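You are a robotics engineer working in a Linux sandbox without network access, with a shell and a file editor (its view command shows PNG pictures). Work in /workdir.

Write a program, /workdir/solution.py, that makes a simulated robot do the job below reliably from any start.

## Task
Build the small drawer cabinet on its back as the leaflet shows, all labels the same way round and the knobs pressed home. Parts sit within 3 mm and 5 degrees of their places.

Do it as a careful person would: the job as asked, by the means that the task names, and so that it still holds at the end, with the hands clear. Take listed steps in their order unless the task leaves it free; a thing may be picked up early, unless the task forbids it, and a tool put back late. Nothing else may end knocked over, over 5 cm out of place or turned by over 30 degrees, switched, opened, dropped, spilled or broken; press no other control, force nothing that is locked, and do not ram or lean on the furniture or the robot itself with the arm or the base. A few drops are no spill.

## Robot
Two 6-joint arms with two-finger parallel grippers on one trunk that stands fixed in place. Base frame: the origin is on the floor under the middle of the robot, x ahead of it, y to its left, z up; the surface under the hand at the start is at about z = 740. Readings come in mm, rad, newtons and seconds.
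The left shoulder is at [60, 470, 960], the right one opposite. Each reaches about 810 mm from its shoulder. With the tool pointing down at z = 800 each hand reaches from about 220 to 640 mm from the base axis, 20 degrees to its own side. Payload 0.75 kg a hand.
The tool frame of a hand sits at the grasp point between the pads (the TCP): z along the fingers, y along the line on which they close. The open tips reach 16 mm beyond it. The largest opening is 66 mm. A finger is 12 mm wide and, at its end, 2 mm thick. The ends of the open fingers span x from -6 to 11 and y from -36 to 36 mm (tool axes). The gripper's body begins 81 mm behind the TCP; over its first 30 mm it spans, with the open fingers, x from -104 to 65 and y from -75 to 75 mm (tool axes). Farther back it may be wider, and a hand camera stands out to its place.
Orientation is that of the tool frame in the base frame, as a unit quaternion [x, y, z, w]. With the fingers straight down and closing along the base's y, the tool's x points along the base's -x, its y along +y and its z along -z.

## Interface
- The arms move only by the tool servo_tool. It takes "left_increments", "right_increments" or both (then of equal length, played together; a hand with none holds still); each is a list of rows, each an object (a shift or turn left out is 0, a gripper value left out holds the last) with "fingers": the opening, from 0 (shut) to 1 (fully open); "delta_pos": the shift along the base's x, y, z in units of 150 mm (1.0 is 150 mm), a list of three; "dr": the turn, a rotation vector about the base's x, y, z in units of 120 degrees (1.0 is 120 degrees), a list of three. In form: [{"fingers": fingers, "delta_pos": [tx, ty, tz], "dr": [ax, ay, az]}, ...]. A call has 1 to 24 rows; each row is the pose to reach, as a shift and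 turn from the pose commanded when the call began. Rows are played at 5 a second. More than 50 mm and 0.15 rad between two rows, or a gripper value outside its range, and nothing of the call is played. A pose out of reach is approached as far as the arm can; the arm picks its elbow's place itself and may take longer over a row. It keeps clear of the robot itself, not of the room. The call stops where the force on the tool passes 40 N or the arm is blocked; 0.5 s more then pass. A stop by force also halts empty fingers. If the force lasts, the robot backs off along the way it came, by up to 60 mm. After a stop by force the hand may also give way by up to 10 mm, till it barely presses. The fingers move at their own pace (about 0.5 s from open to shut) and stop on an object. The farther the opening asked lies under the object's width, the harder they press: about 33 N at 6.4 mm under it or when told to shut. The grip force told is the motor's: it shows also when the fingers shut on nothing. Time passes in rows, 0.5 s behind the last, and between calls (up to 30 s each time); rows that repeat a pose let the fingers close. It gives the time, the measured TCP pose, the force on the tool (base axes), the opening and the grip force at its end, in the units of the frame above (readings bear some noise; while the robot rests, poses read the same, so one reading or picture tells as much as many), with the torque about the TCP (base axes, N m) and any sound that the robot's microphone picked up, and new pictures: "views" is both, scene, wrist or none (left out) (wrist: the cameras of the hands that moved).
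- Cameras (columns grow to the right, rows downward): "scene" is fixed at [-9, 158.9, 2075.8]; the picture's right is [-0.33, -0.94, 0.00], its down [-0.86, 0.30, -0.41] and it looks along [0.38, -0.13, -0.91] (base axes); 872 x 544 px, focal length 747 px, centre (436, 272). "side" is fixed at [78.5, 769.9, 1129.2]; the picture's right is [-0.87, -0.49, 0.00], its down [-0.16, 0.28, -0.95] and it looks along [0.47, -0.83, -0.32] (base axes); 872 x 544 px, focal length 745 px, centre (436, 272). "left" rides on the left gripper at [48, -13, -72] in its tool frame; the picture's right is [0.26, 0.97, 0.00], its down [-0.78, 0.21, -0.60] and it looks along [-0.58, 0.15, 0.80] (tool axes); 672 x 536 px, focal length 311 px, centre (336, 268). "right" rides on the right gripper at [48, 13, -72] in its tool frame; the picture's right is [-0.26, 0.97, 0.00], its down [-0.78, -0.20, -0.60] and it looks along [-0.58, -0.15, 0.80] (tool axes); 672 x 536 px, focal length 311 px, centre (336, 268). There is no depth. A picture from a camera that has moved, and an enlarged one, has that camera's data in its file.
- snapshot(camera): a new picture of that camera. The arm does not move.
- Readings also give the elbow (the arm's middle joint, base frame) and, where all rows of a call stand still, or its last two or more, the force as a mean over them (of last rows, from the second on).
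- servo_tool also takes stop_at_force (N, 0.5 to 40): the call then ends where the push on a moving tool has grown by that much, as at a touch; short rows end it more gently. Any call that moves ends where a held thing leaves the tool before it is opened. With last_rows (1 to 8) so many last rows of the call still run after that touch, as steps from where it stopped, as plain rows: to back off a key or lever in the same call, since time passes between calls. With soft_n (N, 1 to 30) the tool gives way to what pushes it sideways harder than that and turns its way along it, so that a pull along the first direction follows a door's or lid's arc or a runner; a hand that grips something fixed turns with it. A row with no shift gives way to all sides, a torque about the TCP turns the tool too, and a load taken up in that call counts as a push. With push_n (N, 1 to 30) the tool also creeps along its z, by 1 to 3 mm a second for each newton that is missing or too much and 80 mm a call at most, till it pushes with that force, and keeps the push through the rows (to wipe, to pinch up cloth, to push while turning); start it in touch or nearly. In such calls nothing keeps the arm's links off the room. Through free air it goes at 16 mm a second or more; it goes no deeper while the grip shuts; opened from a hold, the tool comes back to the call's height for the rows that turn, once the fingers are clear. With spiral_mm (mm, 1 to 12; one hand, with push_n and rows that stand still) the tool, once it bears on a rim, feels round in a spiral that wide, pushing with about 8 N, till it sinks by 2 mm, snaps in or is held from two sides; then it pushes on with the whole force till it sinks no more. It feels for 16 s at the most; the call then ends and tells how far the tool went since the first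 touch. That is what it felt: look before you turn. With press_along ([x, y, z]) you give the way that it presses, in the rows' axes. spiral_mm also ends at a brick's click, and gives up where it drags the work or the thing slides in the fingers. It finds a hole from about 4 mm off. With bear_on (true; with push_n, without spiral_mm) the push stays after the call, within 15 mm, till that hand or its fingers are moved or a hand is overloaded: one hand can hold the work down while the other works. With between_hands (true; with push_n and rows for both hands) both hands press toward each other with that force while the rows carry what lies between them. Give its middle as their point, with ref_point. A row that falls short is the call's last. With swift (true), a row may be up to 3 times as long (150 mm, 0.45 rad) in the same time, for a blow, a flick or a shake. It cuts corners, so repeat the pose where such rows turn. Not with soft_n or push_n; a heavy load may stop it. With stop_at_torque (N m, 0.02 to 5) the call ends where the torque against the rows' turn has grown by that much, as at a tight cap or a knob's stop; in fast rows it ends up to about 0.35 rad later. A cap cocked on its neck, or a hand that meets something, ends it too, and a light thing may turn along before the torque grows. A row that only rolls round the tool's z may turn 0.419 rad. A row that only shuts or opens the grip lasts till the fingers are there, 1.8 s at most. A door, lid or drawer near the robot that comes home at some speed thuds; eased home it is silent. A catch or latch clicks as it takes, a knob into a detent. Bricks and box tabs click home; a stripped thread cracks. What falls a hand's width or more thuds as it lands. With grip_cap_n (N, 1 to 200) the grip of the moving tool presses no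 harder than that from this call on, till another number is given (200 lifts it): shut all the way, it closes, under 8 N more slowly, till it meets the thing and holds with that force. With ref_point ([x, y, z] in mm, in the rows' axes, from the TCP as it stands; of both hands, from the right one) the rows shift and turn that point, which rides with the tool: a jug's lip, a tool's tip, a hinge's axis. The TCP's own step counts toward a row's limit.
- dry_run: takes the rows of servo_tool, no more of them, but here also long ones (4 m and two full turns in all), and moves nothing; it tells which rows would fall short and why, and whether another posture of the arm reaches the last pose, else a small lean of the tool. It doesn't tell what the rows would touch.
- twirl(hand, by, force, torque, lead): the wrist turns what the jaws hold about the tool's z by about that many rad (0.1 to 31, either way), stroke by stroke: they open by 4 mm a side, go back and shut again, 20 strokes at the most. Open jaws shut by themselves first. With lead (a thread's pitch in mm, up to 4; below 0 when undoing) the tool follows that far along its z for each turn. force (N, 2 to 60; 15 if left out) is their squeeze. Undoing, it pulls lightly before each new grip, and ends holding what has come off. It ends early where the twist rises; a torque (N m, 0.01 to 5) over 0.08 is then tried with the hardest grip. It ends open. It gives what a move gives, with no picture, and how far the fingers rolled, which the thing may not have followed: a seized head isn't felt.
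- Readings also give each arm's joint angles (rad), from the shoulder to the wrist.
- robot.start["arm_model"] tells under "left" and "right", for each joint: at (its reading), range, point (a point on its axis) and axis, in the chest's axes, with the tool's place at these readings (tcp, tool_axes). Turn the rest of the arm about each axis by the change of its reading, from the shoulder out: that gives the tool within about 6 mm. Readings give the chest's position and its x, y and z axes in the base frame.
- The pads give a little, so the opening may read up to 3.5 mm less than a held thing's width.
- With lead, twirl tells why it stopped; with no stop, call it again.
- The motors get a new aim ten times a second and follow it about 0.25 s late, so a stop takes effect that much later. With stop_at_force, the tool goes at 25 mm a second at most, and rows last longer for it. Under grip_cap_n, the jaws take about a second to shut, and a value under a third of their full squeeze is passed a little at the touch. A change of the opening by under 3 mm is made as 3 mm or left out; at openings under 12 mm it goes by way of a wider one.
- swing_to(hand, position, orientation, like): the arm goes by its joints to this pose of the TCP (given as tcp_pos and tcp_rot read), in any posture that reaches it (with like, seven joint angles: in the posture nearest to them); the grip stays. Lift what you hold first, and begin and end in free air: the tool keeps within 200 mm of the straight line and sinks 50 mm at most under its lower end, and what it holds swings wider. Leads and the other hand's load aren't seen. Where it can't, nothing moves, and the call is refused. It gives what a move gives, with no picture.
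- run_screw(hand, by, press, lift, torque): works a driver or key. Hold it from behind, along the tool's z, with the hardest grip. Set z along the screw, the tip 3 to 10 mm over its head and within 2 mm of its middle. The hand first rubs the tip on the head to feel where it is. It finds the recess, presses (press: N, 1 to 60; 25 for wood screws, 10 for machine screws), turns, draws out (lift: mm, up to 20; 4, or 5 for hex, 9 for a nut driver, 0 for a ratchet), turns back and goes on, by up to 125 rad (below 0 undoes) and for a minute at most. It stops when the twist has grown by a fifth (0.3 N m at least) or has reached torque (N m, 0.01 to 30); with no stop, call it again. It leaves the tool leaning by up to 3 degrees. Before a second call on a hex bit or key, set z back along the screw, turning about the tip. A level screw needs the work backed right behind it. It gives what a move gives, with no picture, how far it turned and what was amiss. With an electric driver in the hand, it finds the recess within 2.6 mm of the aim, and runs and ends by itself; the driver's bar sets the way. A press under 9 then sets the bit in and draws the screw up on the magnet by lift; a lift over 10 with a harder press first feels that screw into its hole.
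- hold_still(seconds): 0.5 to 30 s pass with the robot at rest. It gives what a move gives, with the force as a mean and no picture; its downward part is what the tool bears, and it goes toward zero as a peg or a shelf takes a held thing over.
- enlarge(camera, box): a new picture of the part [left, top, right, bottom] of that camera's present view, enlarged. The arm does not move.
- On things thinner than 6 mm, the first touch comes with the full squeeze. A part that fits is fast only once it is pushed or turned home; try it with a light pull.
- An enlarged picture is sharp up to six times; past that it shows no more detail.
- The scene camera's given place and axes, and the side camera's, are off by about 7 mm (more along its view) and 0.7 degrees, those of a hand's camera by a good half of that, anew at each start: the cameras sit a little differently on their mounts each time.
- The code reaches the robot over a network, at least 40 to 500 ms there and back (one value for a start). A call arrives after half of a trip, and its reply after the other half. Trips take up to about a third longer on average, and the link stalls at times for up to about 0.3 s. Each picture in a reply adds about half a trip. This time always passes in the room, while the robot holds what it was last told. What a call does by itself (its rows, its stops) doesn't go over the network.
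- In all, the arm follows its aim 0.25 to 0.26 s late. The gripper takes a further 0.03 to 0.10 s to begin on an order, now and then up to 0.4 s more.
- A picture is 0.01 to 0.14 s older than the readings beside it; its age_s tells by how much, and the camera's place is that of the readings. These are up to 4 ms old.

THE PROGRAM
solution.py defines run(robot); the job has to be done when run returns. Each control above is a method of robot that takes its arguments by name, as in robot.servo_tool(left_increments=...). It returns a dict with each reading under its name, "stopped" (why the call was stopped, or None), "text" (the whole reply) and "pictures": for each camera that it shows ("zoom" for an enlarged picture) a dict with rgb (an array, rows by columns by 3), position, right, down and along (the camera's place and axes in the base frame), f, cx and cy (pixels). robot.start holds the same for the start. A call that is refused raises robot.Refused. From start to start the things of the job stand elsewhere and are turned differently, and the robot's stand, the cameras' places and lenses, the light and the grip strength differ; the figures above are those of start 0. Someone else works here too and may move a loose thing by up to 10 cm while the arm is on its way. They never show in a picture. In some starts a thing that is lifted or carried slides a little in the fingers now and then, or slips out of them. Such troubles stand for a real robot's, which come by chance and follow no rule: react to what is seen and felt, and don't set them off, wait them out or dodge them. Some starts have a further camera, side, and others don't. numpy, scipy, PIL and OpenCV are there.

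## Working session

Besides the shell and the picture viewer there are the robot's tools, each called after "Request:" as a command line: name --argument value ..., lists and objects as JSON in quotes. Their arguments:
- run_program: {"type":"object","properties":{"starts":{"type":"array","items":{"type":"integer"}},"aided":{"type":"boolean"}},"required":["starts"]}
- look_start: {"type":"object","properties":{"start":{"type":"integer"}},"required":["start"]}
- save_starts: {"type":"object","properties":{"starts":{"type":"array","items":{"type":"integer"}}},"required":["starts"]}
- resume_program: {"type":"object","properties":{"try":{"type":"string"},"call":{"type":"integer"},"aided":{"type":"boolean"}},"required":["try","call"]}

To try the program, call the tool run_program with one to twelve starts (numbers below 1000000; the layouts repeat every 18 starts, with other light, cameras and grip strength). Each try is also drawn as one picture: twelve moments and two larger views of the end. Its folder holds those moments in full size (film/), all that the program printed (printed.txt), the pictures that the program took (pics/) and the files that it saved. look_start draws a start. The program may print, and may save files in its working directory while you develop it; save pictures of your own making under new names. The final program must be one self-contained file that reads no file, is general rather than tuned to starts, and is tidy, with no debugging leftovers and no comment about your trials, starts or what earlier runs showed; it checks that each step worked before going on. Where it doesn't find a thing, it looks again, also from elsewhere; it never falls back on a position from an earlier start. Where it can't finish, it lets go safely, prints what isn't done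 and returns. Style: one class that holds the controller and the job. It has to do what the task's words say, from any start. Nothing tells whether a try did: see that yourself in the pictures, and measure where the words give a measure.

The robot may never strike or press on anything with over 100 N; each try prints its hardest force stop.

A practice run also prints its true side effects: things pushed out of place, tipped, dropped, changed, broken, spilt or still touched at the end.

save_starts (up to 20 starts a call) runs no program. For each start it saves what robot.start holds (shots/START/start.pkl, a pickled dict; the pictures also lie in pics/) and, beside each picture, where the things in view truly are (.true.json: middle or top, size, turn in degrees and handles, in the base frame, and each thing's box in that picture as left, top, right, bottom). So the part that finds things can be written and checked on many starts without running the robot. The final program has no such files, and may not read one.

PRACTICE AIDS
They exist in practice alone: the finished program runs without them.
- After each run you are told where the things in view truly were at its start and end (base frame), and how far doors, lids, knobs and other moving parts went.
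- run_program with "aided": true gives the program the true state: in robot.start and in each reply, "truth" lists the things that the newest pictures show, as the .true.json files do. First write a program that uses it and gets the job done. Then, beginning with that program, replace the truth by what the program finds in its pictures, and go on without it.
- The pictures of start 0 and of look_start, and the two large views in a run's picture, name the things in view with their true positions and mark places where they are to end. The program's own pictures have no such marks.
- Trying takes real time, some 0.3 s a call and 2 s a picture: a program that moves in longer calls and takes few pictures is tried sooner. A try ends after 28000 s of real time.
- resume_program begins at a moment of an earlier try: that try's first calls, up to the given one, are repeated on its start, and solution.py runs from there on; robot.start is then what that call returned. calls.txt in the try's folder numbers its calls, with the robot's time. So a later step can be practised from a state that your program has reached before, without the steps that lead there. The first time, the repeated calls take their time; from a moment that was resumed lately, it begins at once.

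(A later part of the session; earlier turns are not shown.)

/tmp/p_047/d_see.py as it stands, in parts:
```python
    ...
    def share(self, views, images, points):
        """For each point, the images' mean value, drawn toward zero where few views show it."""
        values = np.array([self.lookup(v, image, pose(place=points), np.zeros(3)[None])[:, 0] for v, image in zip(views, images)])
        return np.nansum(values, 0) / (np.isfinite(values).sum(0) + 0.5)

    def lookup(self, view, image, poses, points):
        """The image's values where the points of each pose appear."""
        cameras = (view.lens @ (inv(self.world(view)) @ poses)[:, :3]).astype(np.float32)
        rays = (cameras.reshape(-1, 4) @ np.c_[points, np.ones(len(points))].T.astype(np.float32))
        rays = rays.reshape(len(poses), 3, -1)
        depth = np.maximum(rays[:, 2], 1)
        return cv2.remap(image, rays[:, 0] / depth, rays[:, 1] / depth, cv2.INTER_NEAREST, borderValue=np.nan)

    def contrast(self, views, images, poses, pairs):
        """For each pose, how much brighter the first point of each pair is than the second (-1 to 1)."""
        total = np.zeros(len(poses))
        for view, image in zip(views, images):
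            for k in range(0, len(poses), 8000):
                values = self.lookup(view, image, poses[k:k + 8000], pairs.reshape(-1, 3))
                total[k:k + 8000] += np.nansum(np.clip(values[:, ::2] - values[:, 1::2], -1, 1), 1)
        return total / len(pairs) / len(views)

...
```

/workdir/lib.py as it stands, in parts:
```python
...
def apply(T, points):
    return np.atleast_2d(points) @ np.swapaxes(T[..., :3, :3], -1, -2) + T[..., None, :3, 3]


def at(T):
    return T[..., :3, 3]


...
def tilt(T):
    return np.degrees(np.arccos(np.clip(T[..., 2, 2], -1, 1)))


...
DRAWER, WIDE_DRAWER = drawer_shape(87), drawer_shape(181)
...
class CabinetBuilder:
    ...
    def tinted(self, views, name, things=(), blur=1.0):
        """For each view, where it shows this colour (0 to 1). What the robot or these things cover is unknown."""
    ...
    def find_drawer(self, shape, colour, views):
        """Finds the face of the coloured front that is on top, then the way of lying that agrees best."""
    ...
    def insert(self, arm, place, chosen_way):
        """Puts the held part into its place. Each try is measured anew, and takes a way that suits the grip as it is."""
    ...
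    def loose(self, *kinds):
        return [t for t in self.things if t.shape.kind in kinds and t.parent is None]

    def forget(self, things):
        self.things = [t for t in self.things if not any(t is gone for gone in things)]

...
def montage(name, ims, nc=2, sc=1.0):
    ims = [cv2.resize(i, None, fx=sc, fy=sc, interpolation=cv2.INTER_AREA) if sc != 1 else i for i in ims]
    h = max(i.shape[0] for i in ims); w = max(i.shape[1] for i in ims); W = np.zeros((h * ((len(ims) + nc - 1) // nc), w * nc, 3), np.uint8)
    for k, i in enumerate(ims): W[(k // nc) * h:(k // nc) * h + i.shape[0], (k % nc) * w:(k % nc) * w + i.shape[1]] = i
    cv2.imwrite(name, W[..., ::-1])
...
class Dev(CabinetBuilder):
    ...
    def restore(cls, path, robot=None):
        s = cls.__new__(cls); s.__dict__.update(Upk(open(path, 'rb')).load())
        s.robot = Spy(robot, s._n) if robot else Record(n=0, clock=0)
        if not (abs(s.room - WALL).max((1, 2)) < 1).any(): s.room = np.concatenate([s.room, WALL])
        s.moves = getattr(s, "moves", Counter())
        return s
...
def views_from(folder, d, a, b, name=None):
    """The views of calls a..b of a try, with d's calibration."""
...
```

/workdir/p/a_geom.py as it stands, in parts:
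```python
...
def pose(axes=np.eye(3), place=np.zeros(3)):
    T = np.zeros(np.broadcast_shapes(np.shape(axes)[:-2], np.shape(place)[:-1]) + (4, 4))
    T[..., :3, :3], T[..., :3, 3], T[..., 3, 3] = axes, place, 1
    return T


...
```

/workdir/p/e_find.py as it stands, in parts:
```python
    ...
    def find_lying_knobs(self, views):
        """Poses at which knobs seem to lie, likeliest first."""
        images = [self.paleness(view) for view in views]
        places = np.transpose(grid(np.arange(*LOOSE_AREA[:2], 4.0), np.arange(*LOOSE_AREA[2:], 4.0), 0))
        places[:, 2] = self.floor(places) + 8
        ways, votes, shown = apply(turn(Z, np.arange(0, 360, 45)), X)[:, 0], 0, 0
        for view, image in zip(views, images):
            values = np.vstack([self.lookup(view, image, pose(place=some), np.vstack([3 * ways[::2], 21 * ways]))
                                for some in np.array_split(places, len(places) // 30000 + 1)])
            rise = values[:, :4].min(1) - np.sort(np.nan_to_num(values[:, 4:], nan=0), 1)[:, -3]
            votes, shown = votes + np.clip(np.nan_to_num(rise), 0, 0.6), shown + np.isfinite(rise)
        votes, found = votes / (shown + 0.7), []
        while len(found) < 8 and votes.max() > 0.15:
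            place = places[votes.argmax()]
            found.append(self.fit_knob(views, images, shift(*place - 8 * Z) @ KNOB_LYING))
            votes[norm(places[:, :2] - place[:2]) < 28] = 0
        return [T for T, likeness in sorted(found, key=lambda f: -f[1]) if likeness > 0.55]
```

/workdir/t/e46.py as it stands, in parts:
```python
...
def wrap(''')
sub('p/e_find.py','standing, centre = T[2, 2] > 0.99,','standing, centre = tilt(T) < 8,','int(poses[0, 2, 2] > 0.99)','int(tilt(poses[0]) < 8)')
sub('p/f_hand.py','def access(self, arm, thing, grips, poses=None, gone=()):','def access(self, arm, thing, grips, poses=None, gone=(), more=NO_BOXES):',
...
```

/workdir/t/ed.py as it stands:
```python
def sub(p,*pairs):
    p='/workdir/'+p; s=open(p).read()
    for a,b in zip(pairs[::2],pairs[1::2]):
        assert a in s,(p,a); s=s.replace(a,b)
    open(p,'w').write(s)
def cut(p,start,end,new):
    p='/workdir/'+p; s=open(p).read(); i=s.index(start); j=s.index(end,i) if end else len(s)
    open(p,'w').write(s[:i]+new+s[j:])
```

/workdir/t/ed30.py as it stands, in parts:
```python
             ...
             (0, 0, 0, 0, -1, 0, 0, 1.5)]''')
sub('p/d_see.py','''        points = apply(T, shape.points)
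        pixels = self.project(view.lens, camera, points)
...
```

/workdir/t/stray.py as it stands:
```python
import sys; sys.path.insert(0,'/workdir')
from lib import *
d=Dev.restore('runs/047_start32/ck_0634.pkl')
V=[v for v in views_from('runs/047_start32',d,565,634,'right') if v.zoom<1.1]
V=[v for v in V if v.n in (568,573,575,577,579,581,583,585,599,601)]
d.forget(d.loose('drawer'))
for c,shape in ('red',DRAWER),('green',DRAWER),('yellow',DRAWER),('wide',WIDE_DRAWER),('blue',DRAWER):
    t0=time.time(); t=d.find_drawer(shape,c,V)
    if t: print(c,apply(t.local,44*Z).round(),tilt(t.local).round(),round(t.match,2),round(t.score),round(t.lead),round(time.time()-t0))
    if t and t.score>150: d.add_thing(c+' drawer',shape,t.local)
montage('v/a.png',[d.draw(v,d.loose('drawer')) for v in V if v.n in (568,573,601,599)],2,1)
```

View /workdir/v/a.png

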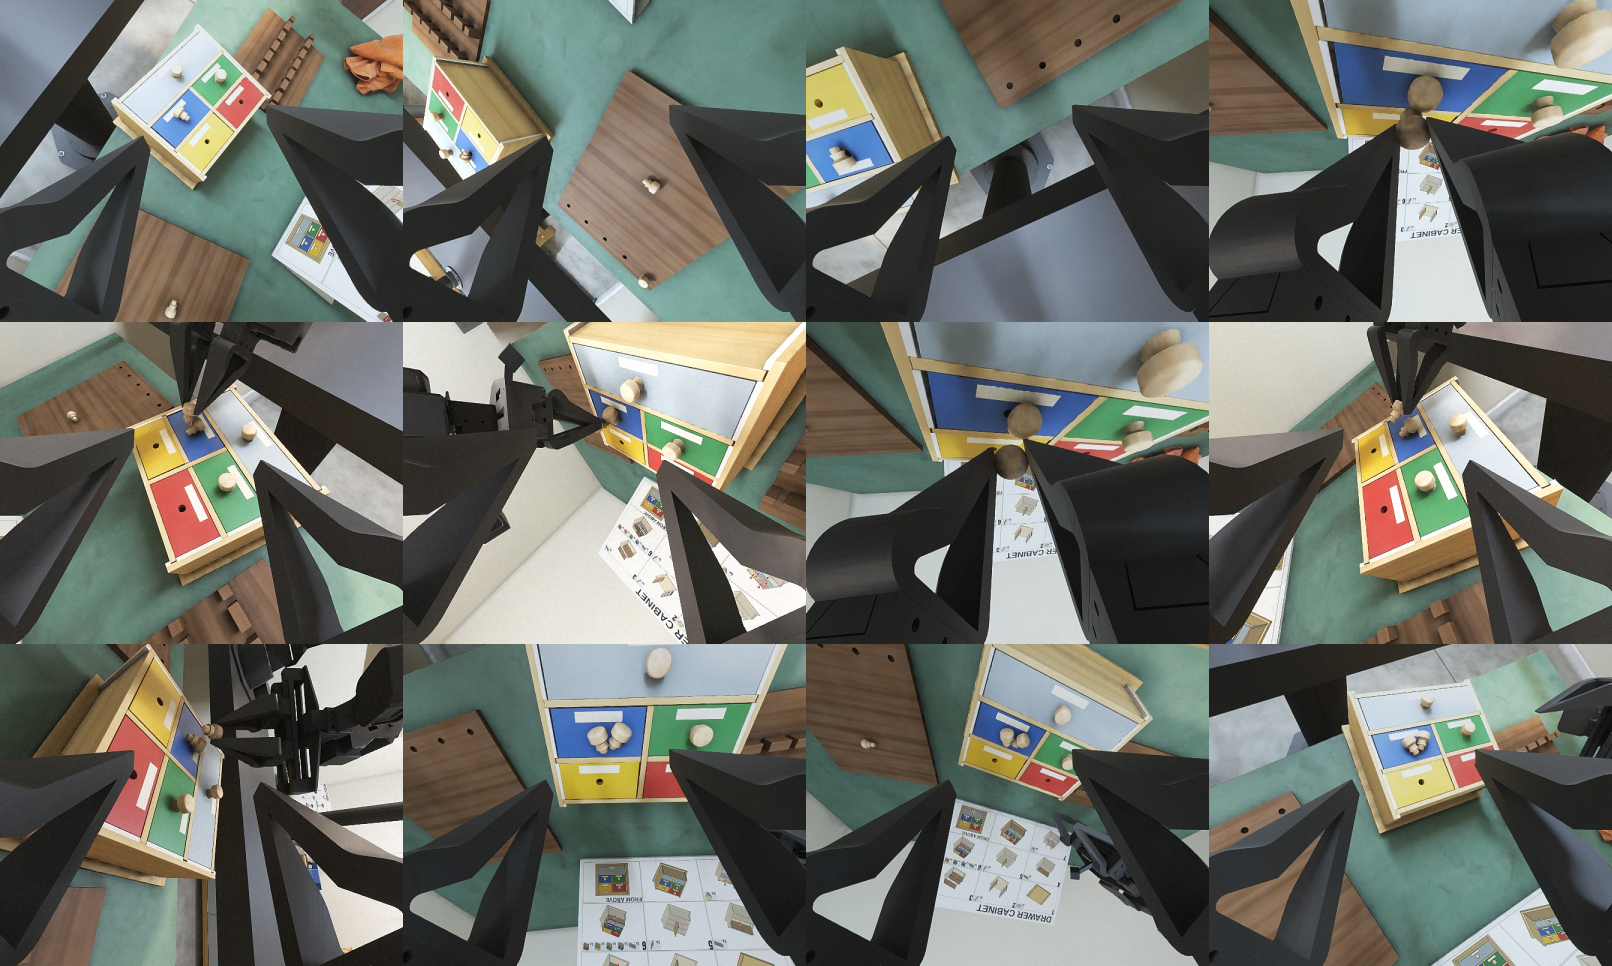

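```bash
cd /workdir && python - <<'E'
import sys; sys.path.insert(0,'t')
from ed import *
sub('p/d_see.py','''        """The image's values where the points of each pose appear."""
''','''        """The image's values where the points of each pose appear."""
        if len(poses) > 8000:
            return np.vstack([self.lookup(view, image, poses[k:k + 8000], points) for k in range(0, len(poses), 8000)])
''','''            for k in range(0, len(poses), 8000):
                values = self.lookup(view, image, poses[k:k + 8000], pairs.reshape(-1, 3))
                total[k:k + 8000] += np.nansum(np.clip(values[:, ::2] - values[:, 1::2], -1, 1), 1)
''','''            values = self.lookup(view, image, poses, pairs.reshape(-1, 3))
            total += np.nansum(np.clip(values[:, ::2] - values[:, 1::2], -1, 1), 1)
''','''        values = np.array([self.lookup(v, image, pose(place=points), np.zeros(3)[None])[:, 0] for v, image in zip(views, images)])
''','''        poses = pose(place=points)
        values = np.array([self.lookup(view, image, poses, np.zeros((1, 3)))[:, 0] for view, image in zip(views, images)])
''')
sub('p/e_find.py','''            values = np.vstack([self.lookup(view, image, pose(place=some), np.vstack([3 * ways[::2], 21 * ways]))
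                                for some in np.array_split(places, len(places) // 30000 + 1)])
''','''            values = self.lookup(view, image, pose(place=places), np.vstack([3 * ways[::2], 21 * ways]))
''')
E
./mk.sh x/full.py; /usr/bin/time -f %MkB python t/stray.py
```

```text
bash: /usr/bin/time: No such file or directory
```

View /workdir/v/a.png

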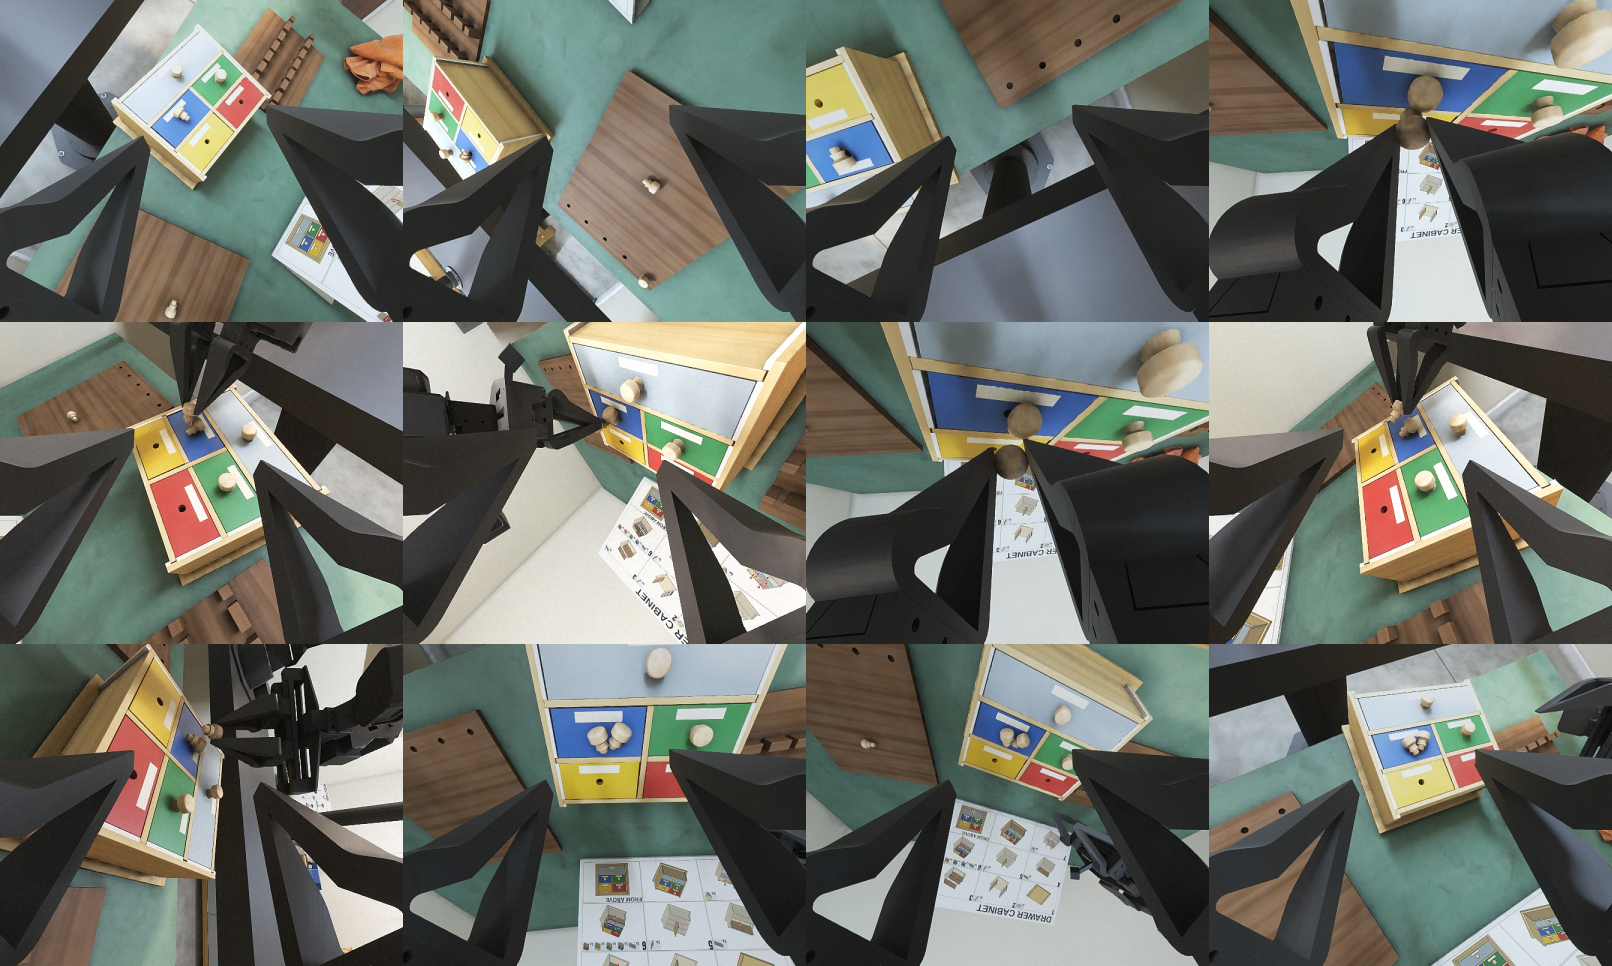

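```bash
cd /workdir && echo "import resource; print('MB',resource.getrusage(resource.RUSAGE_SELF).ru_maxrss//1024)" >> t/stray.py; python t/stray.py
```

```text
red [[ 686. -330.  763.]] 90.0 0.93 1197 495 8
green [[318.  18. 838.]] 92.0 0.52 -13 67 7
yellow [[ 796. -192.  766.]] 104.0 0.54 -446 1 6
wide [[ 470. -435.  795.]] 0.0 0.94 1227 281 5
blue [[ 797. -182.  768.]] 90.0 0.7 -332 78 8
MB 278
```

```bash
cd /workdir && cat > t/stray2.py <<'E'
import sys; sys.path.insert(0,'/workdir')
from lib import *
d=Dev.restore('runs/047_start32/ck_0634.pkl')
V=[v for v in views_from('runs/047_start32',d,565,634,'right') if v.zoom<1.1]
V=[v for v in V if v.n in (568,573,575,577,579,581,583,585,599,601)]
d.forget(d.loose('drawer'))
P=d.peaks
def peaks(*a,**k):
    r=P(*a,**k); print('   ',*[f'{at(T).round()} t{tilt(T):.0f} {s:.3f}' for T,s in r]); return r
d.peaks=peaks
Tr=d.try_drawer
def tr(*a):
    t=Tr(*a); print('      try',apply(t.local,44*Z).round(),t.local[:3,2].round(2),t.local[:3,1].round(2),round(t.match,2),round(t.score)); return t
d.try_drawer=tr
ims=[]
for c in 'green','yellow':
    d.find_drawer(DRAWER,c,V)
    W=[v for v in V if v.n in (568,573,601)]
    ims+=[np.dstack([np.nan_to_num(i,nan=0.3)*255]*3).astype(np.uint8) for i in d.tinted(W,c)]
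montage('v/a.png',[v.rgb for v in W]+ims,3,0.7)
E
python t/stray2.py
```

```text
    [ 717. -209.  827.] t9 0.049 [ 718. -180.  826.] t2 0.042 [ 734. -204.  826.] t10 0.042
    [272.  39. 868.] t71 0.074 [279.  34. 899.] t71 0.070 [276.  24. 863.] t65 0.045
    [ 747. -169.  787.] t6 0.199 [ 760. -229.  782.] t6 0.197 [ 718. -177.  789.] t9 0.164
    [275.  38. 881.] t4 0.128 [274.  41. 870.] t4 0.128 [272.  46. 841.] t3 0.104
    [ 703. -199.  826.] t6 0.113 [273.  28. 842.] t6 0.105 [270.  80. 839.] t9 0.091
    [276.  20. 882.] t2 0.131 [274.  20. 870.] t6 0.129 [275.  53. 886.] t5 0.091
      try [[ 792. -155.  771.]] [-0.97 -0.24 -0.06] [ 0.05  0.03 -1.  ] 0.33 -450
      try [[ 712. -173.  766.]] [0.97 0.24 0.05] [ 0.05  0.04 -1.  ] 0.13 -1532
      try [[ 711. -175.  768.]] [0.97 0.25 0.01] [-0.   -0.04  1.  ] 0.15 -2053
      try [[ 792. -155.  771.]] [-0.97 -0.25 -0.06] [-0.05 -0.03  1.  ] 0.45 -355
      try [[ 801. -221.  760.]] [-0.97 -0.24 -0.1 ] [ 0.08  0.1  -0.99] 0.54 -429
      try [[ 722. -234.  754.]] [0.97 0.22 0.09] [ 0.08  0.02 -1.  ] 0.21 -1318
      try [[ 730. -231.  762.]] [0.98 0.17 0.12] [-0.11 -0.05  0.99] 0.21 -1761
      try [[ 802. -227.  759.]] [-0.96 -0.25 -0.1 ] [-0.08 -0.06  0.99] 0.44 -509
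      try [[ 740. -139.  773.]] [-0.34 -0.92 -0.18] [ 0.06  0.17 -0.98] 0.24 -855
      try [[ 697. -209.  754.]] [0.38 0.91 0.13] [-0.02  0.15 -0.99] 0.15 -2026
      try [[ 706. -214.  757.]] [0.39 0.91 0.1 ] [ 0.02 -0.12  0.99] 0.15 -2579
      try [[ 731. -134.  768.]] [-0.39 -0.9  -0.18] [-0.04 -0.18  0.98] 0.22 -1171
      try [[317.  16. 841.]] [-1.   -0.01 -0.  ] [ 0.01 -1.    0.02] 0.45 -92
      try [[234.  20. 843.]] [ 1.    0.01 -0.01] [-0.01  1.   -0.  ] 0.51 -87
      try [[235.  18. 843.]] [ 1.    0.03 -0.01] [ 0.03 -1.    0.01] 0.45 -120
      try [[317.  21. 839.]] [-1.    0.05  0.  ] [ 0.05  1.   -0.03] 0.46 -24
      try [[317.  19. 841.]] [-1.   -0.01 -0.02] [ 0.01 -1.    0.05] 0.55 -45
      try [[234.  19. 843.]] [ 1.    0.02 -0.01] [-0.02  1.   -0.01] 0.53 -78
      try [[234.  19. 842.]] [ 1.    0.02 -0.01] [ 0.02 -1.    0.03] 0.43 -125
      try [[317.  19. 841.]] [-1.   -0.01 -0.01] [-0.01  1.   -0.01] 0.6 15
    [328. -55. 840.] t9 0.098 [330. -47. 828.] t7 0.086 [320. -55. 845.] t10 0.086
    [320. -58. 876.] t55 0.187 [323. -56. 872.] t58 0.158 [329. -59. 864.] t54 0.134
    [319. -62. 802.] t4 0.089 [ 321. -100.  792.] t2 0.084 [335. -13. 800.] t4 0.076
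    [326. -61. 898.] t7 0.167 [325. -62. 898.] t2 0.164 [317. -56. 869.] t9 0.153
    [ 764. -226.  809.] t17 0.347 [ 739. -224.  827.] t17 0.201 [ 728. -226.  834.] t12 0.134
    [311. -78. 864.] t0 0.149 [320. -79. 907.] t6 0.141 [320. -81. 895.] t1 0.128
      try [[ 726. -240.  766.]] [0.66 0.73 0.18] [-0.74  0.6   0.3 ] 0.26 -1397
      try [[ 782. -181.  777.]] [-0.73 -0.68 -0.1 ] [ 0.67 -0.67 -0.32] 0.44 -421
      try [[ 787. -180.  774.]] [-0.72 -0.69 -0.03] [-0.66  0.68  0.31] 0.54 -349
      try [[ 731. -247.  758.]] [0.71 0.7  0.11] [ 0.7  -0.67 -0.25] 0.31 -936
      try [[ 725. -235.  781.]] [0.69 0.72 0.06] [-0.7   0.65  0.3 ] 0.25 -1606
      try [[ 792. -178.  777.]] [-0.73 -0.68 -0.  ] [ 0.64 -0.69 -0.33] 0.59 -302
      try [[ 787. -174.  779.]] [-0.74 -0.67  0.01] [-0.64  0.72  0.27] 0.57 -401
      try [[ 728. -238.  770.]] [0.73 0.68 0.08] [ 0.65 -0.66 -0.37] 0.28 -1134
```

View /workdir/v/a.png

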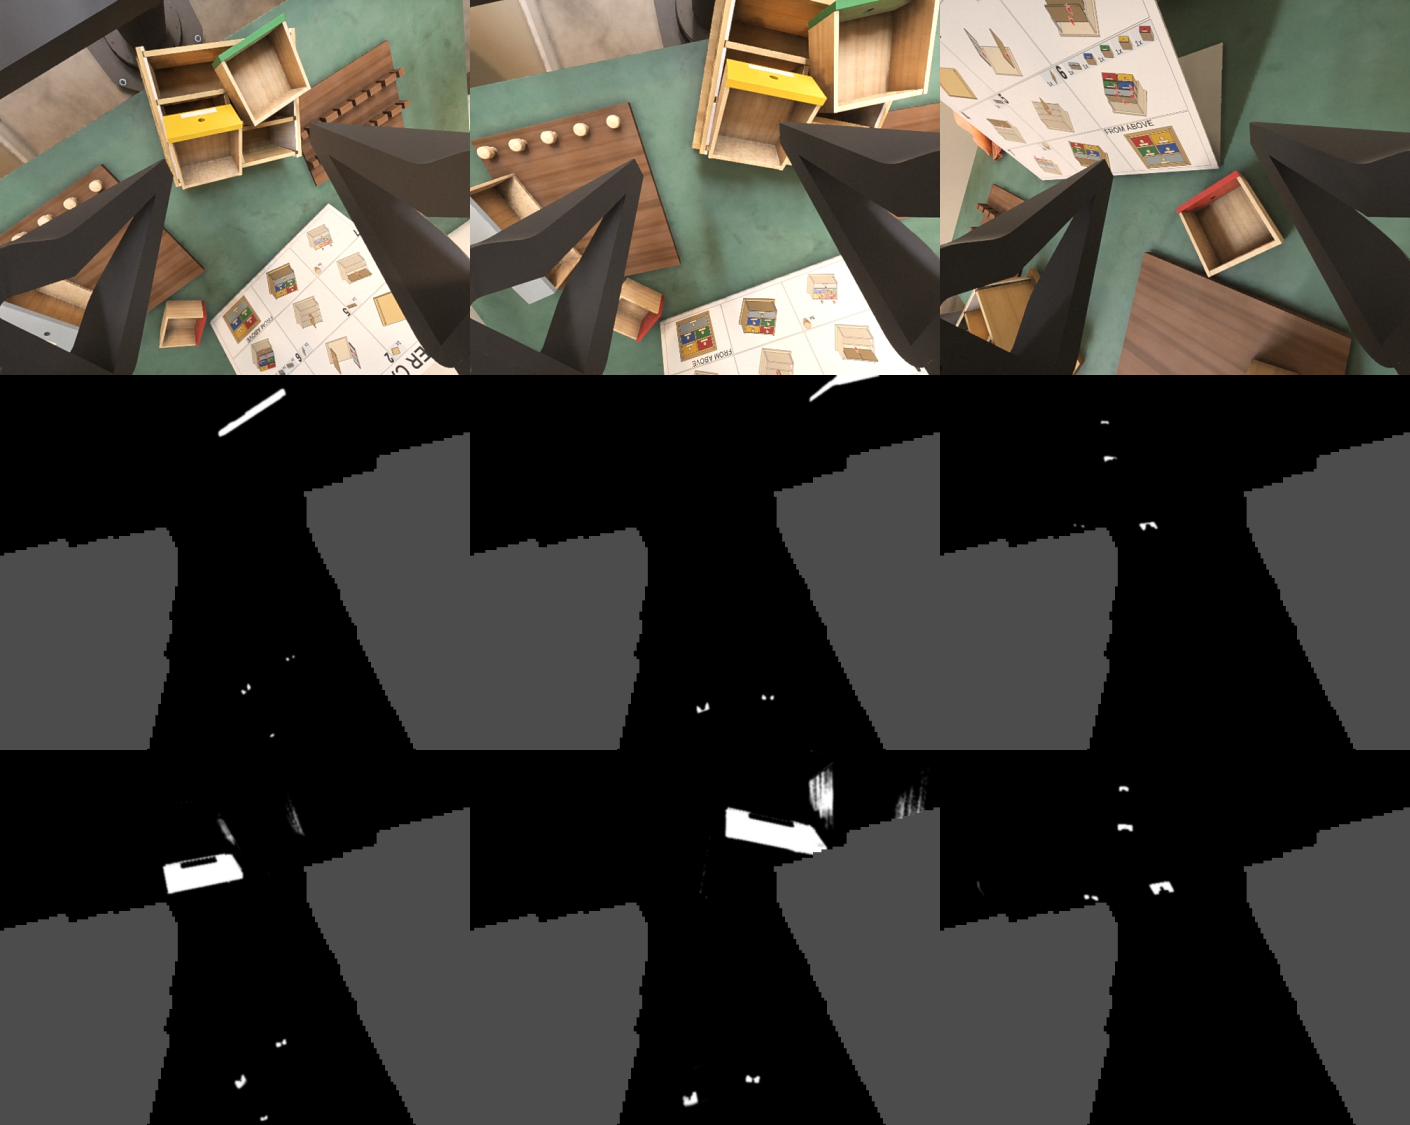

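```bash
cd /workdir && ls && wc -l p/*.py devkit.py && cat mk.sh && ls runs | tail -20
```

```text
__pycache__
an1.py
an10.py
an11.py
an12.py
an13.py
an14.py
an15.py
an1b.py
an2.py
an3.py
an4.py
an5.py
an6.py
an7.py
an8.py
an9.py
dev0.py
devkit.py
kin0.py
lib.py
lib0.py
mk.sh
mont.py
p
pics
rows.pkl
runs
shots
solution.py
start0
t
tr.py
v
vis0.py
vis1.py
x
   138 p/a_geom.py
   346 p/b_kit.py
   316 p/c_arm.py
   230 p/d_see.py
   364 p/e_find.py
   332 p/f_hand.py
   323 p/g_job.py
     3 p/z_run.py
   161 devkit.py
  2213 total
#!/bin/bash
# mk.sh [experiment file] [resume checkpoint]: builds lib.py (offline) and solution.py
cd /workdir
cat p/[a-y]_*.py devkit.py > lib.py
if [ -z "$1" ]; then cat p/[a-z]_*.py > solution.py; else cat lib.py "$1" > solution.py; fi
if [ -n "$2" ]; then echo "RESUME = '/workdir/$2'" >> solution.py; python -c "
from lib import *
print('resume at call', Dev.restore('$2')._n)"; fi
python -m py_compile solution.py
039_start4
039_start6
039_start8
040_start0
040_start10
040_start12
040_start14
040_start8
041_start14
042_start14
043_start14
044_start14
045_start14
046_start11
046_start16
046_start32
046_start5
046_start7
046_start9
047_start32
```

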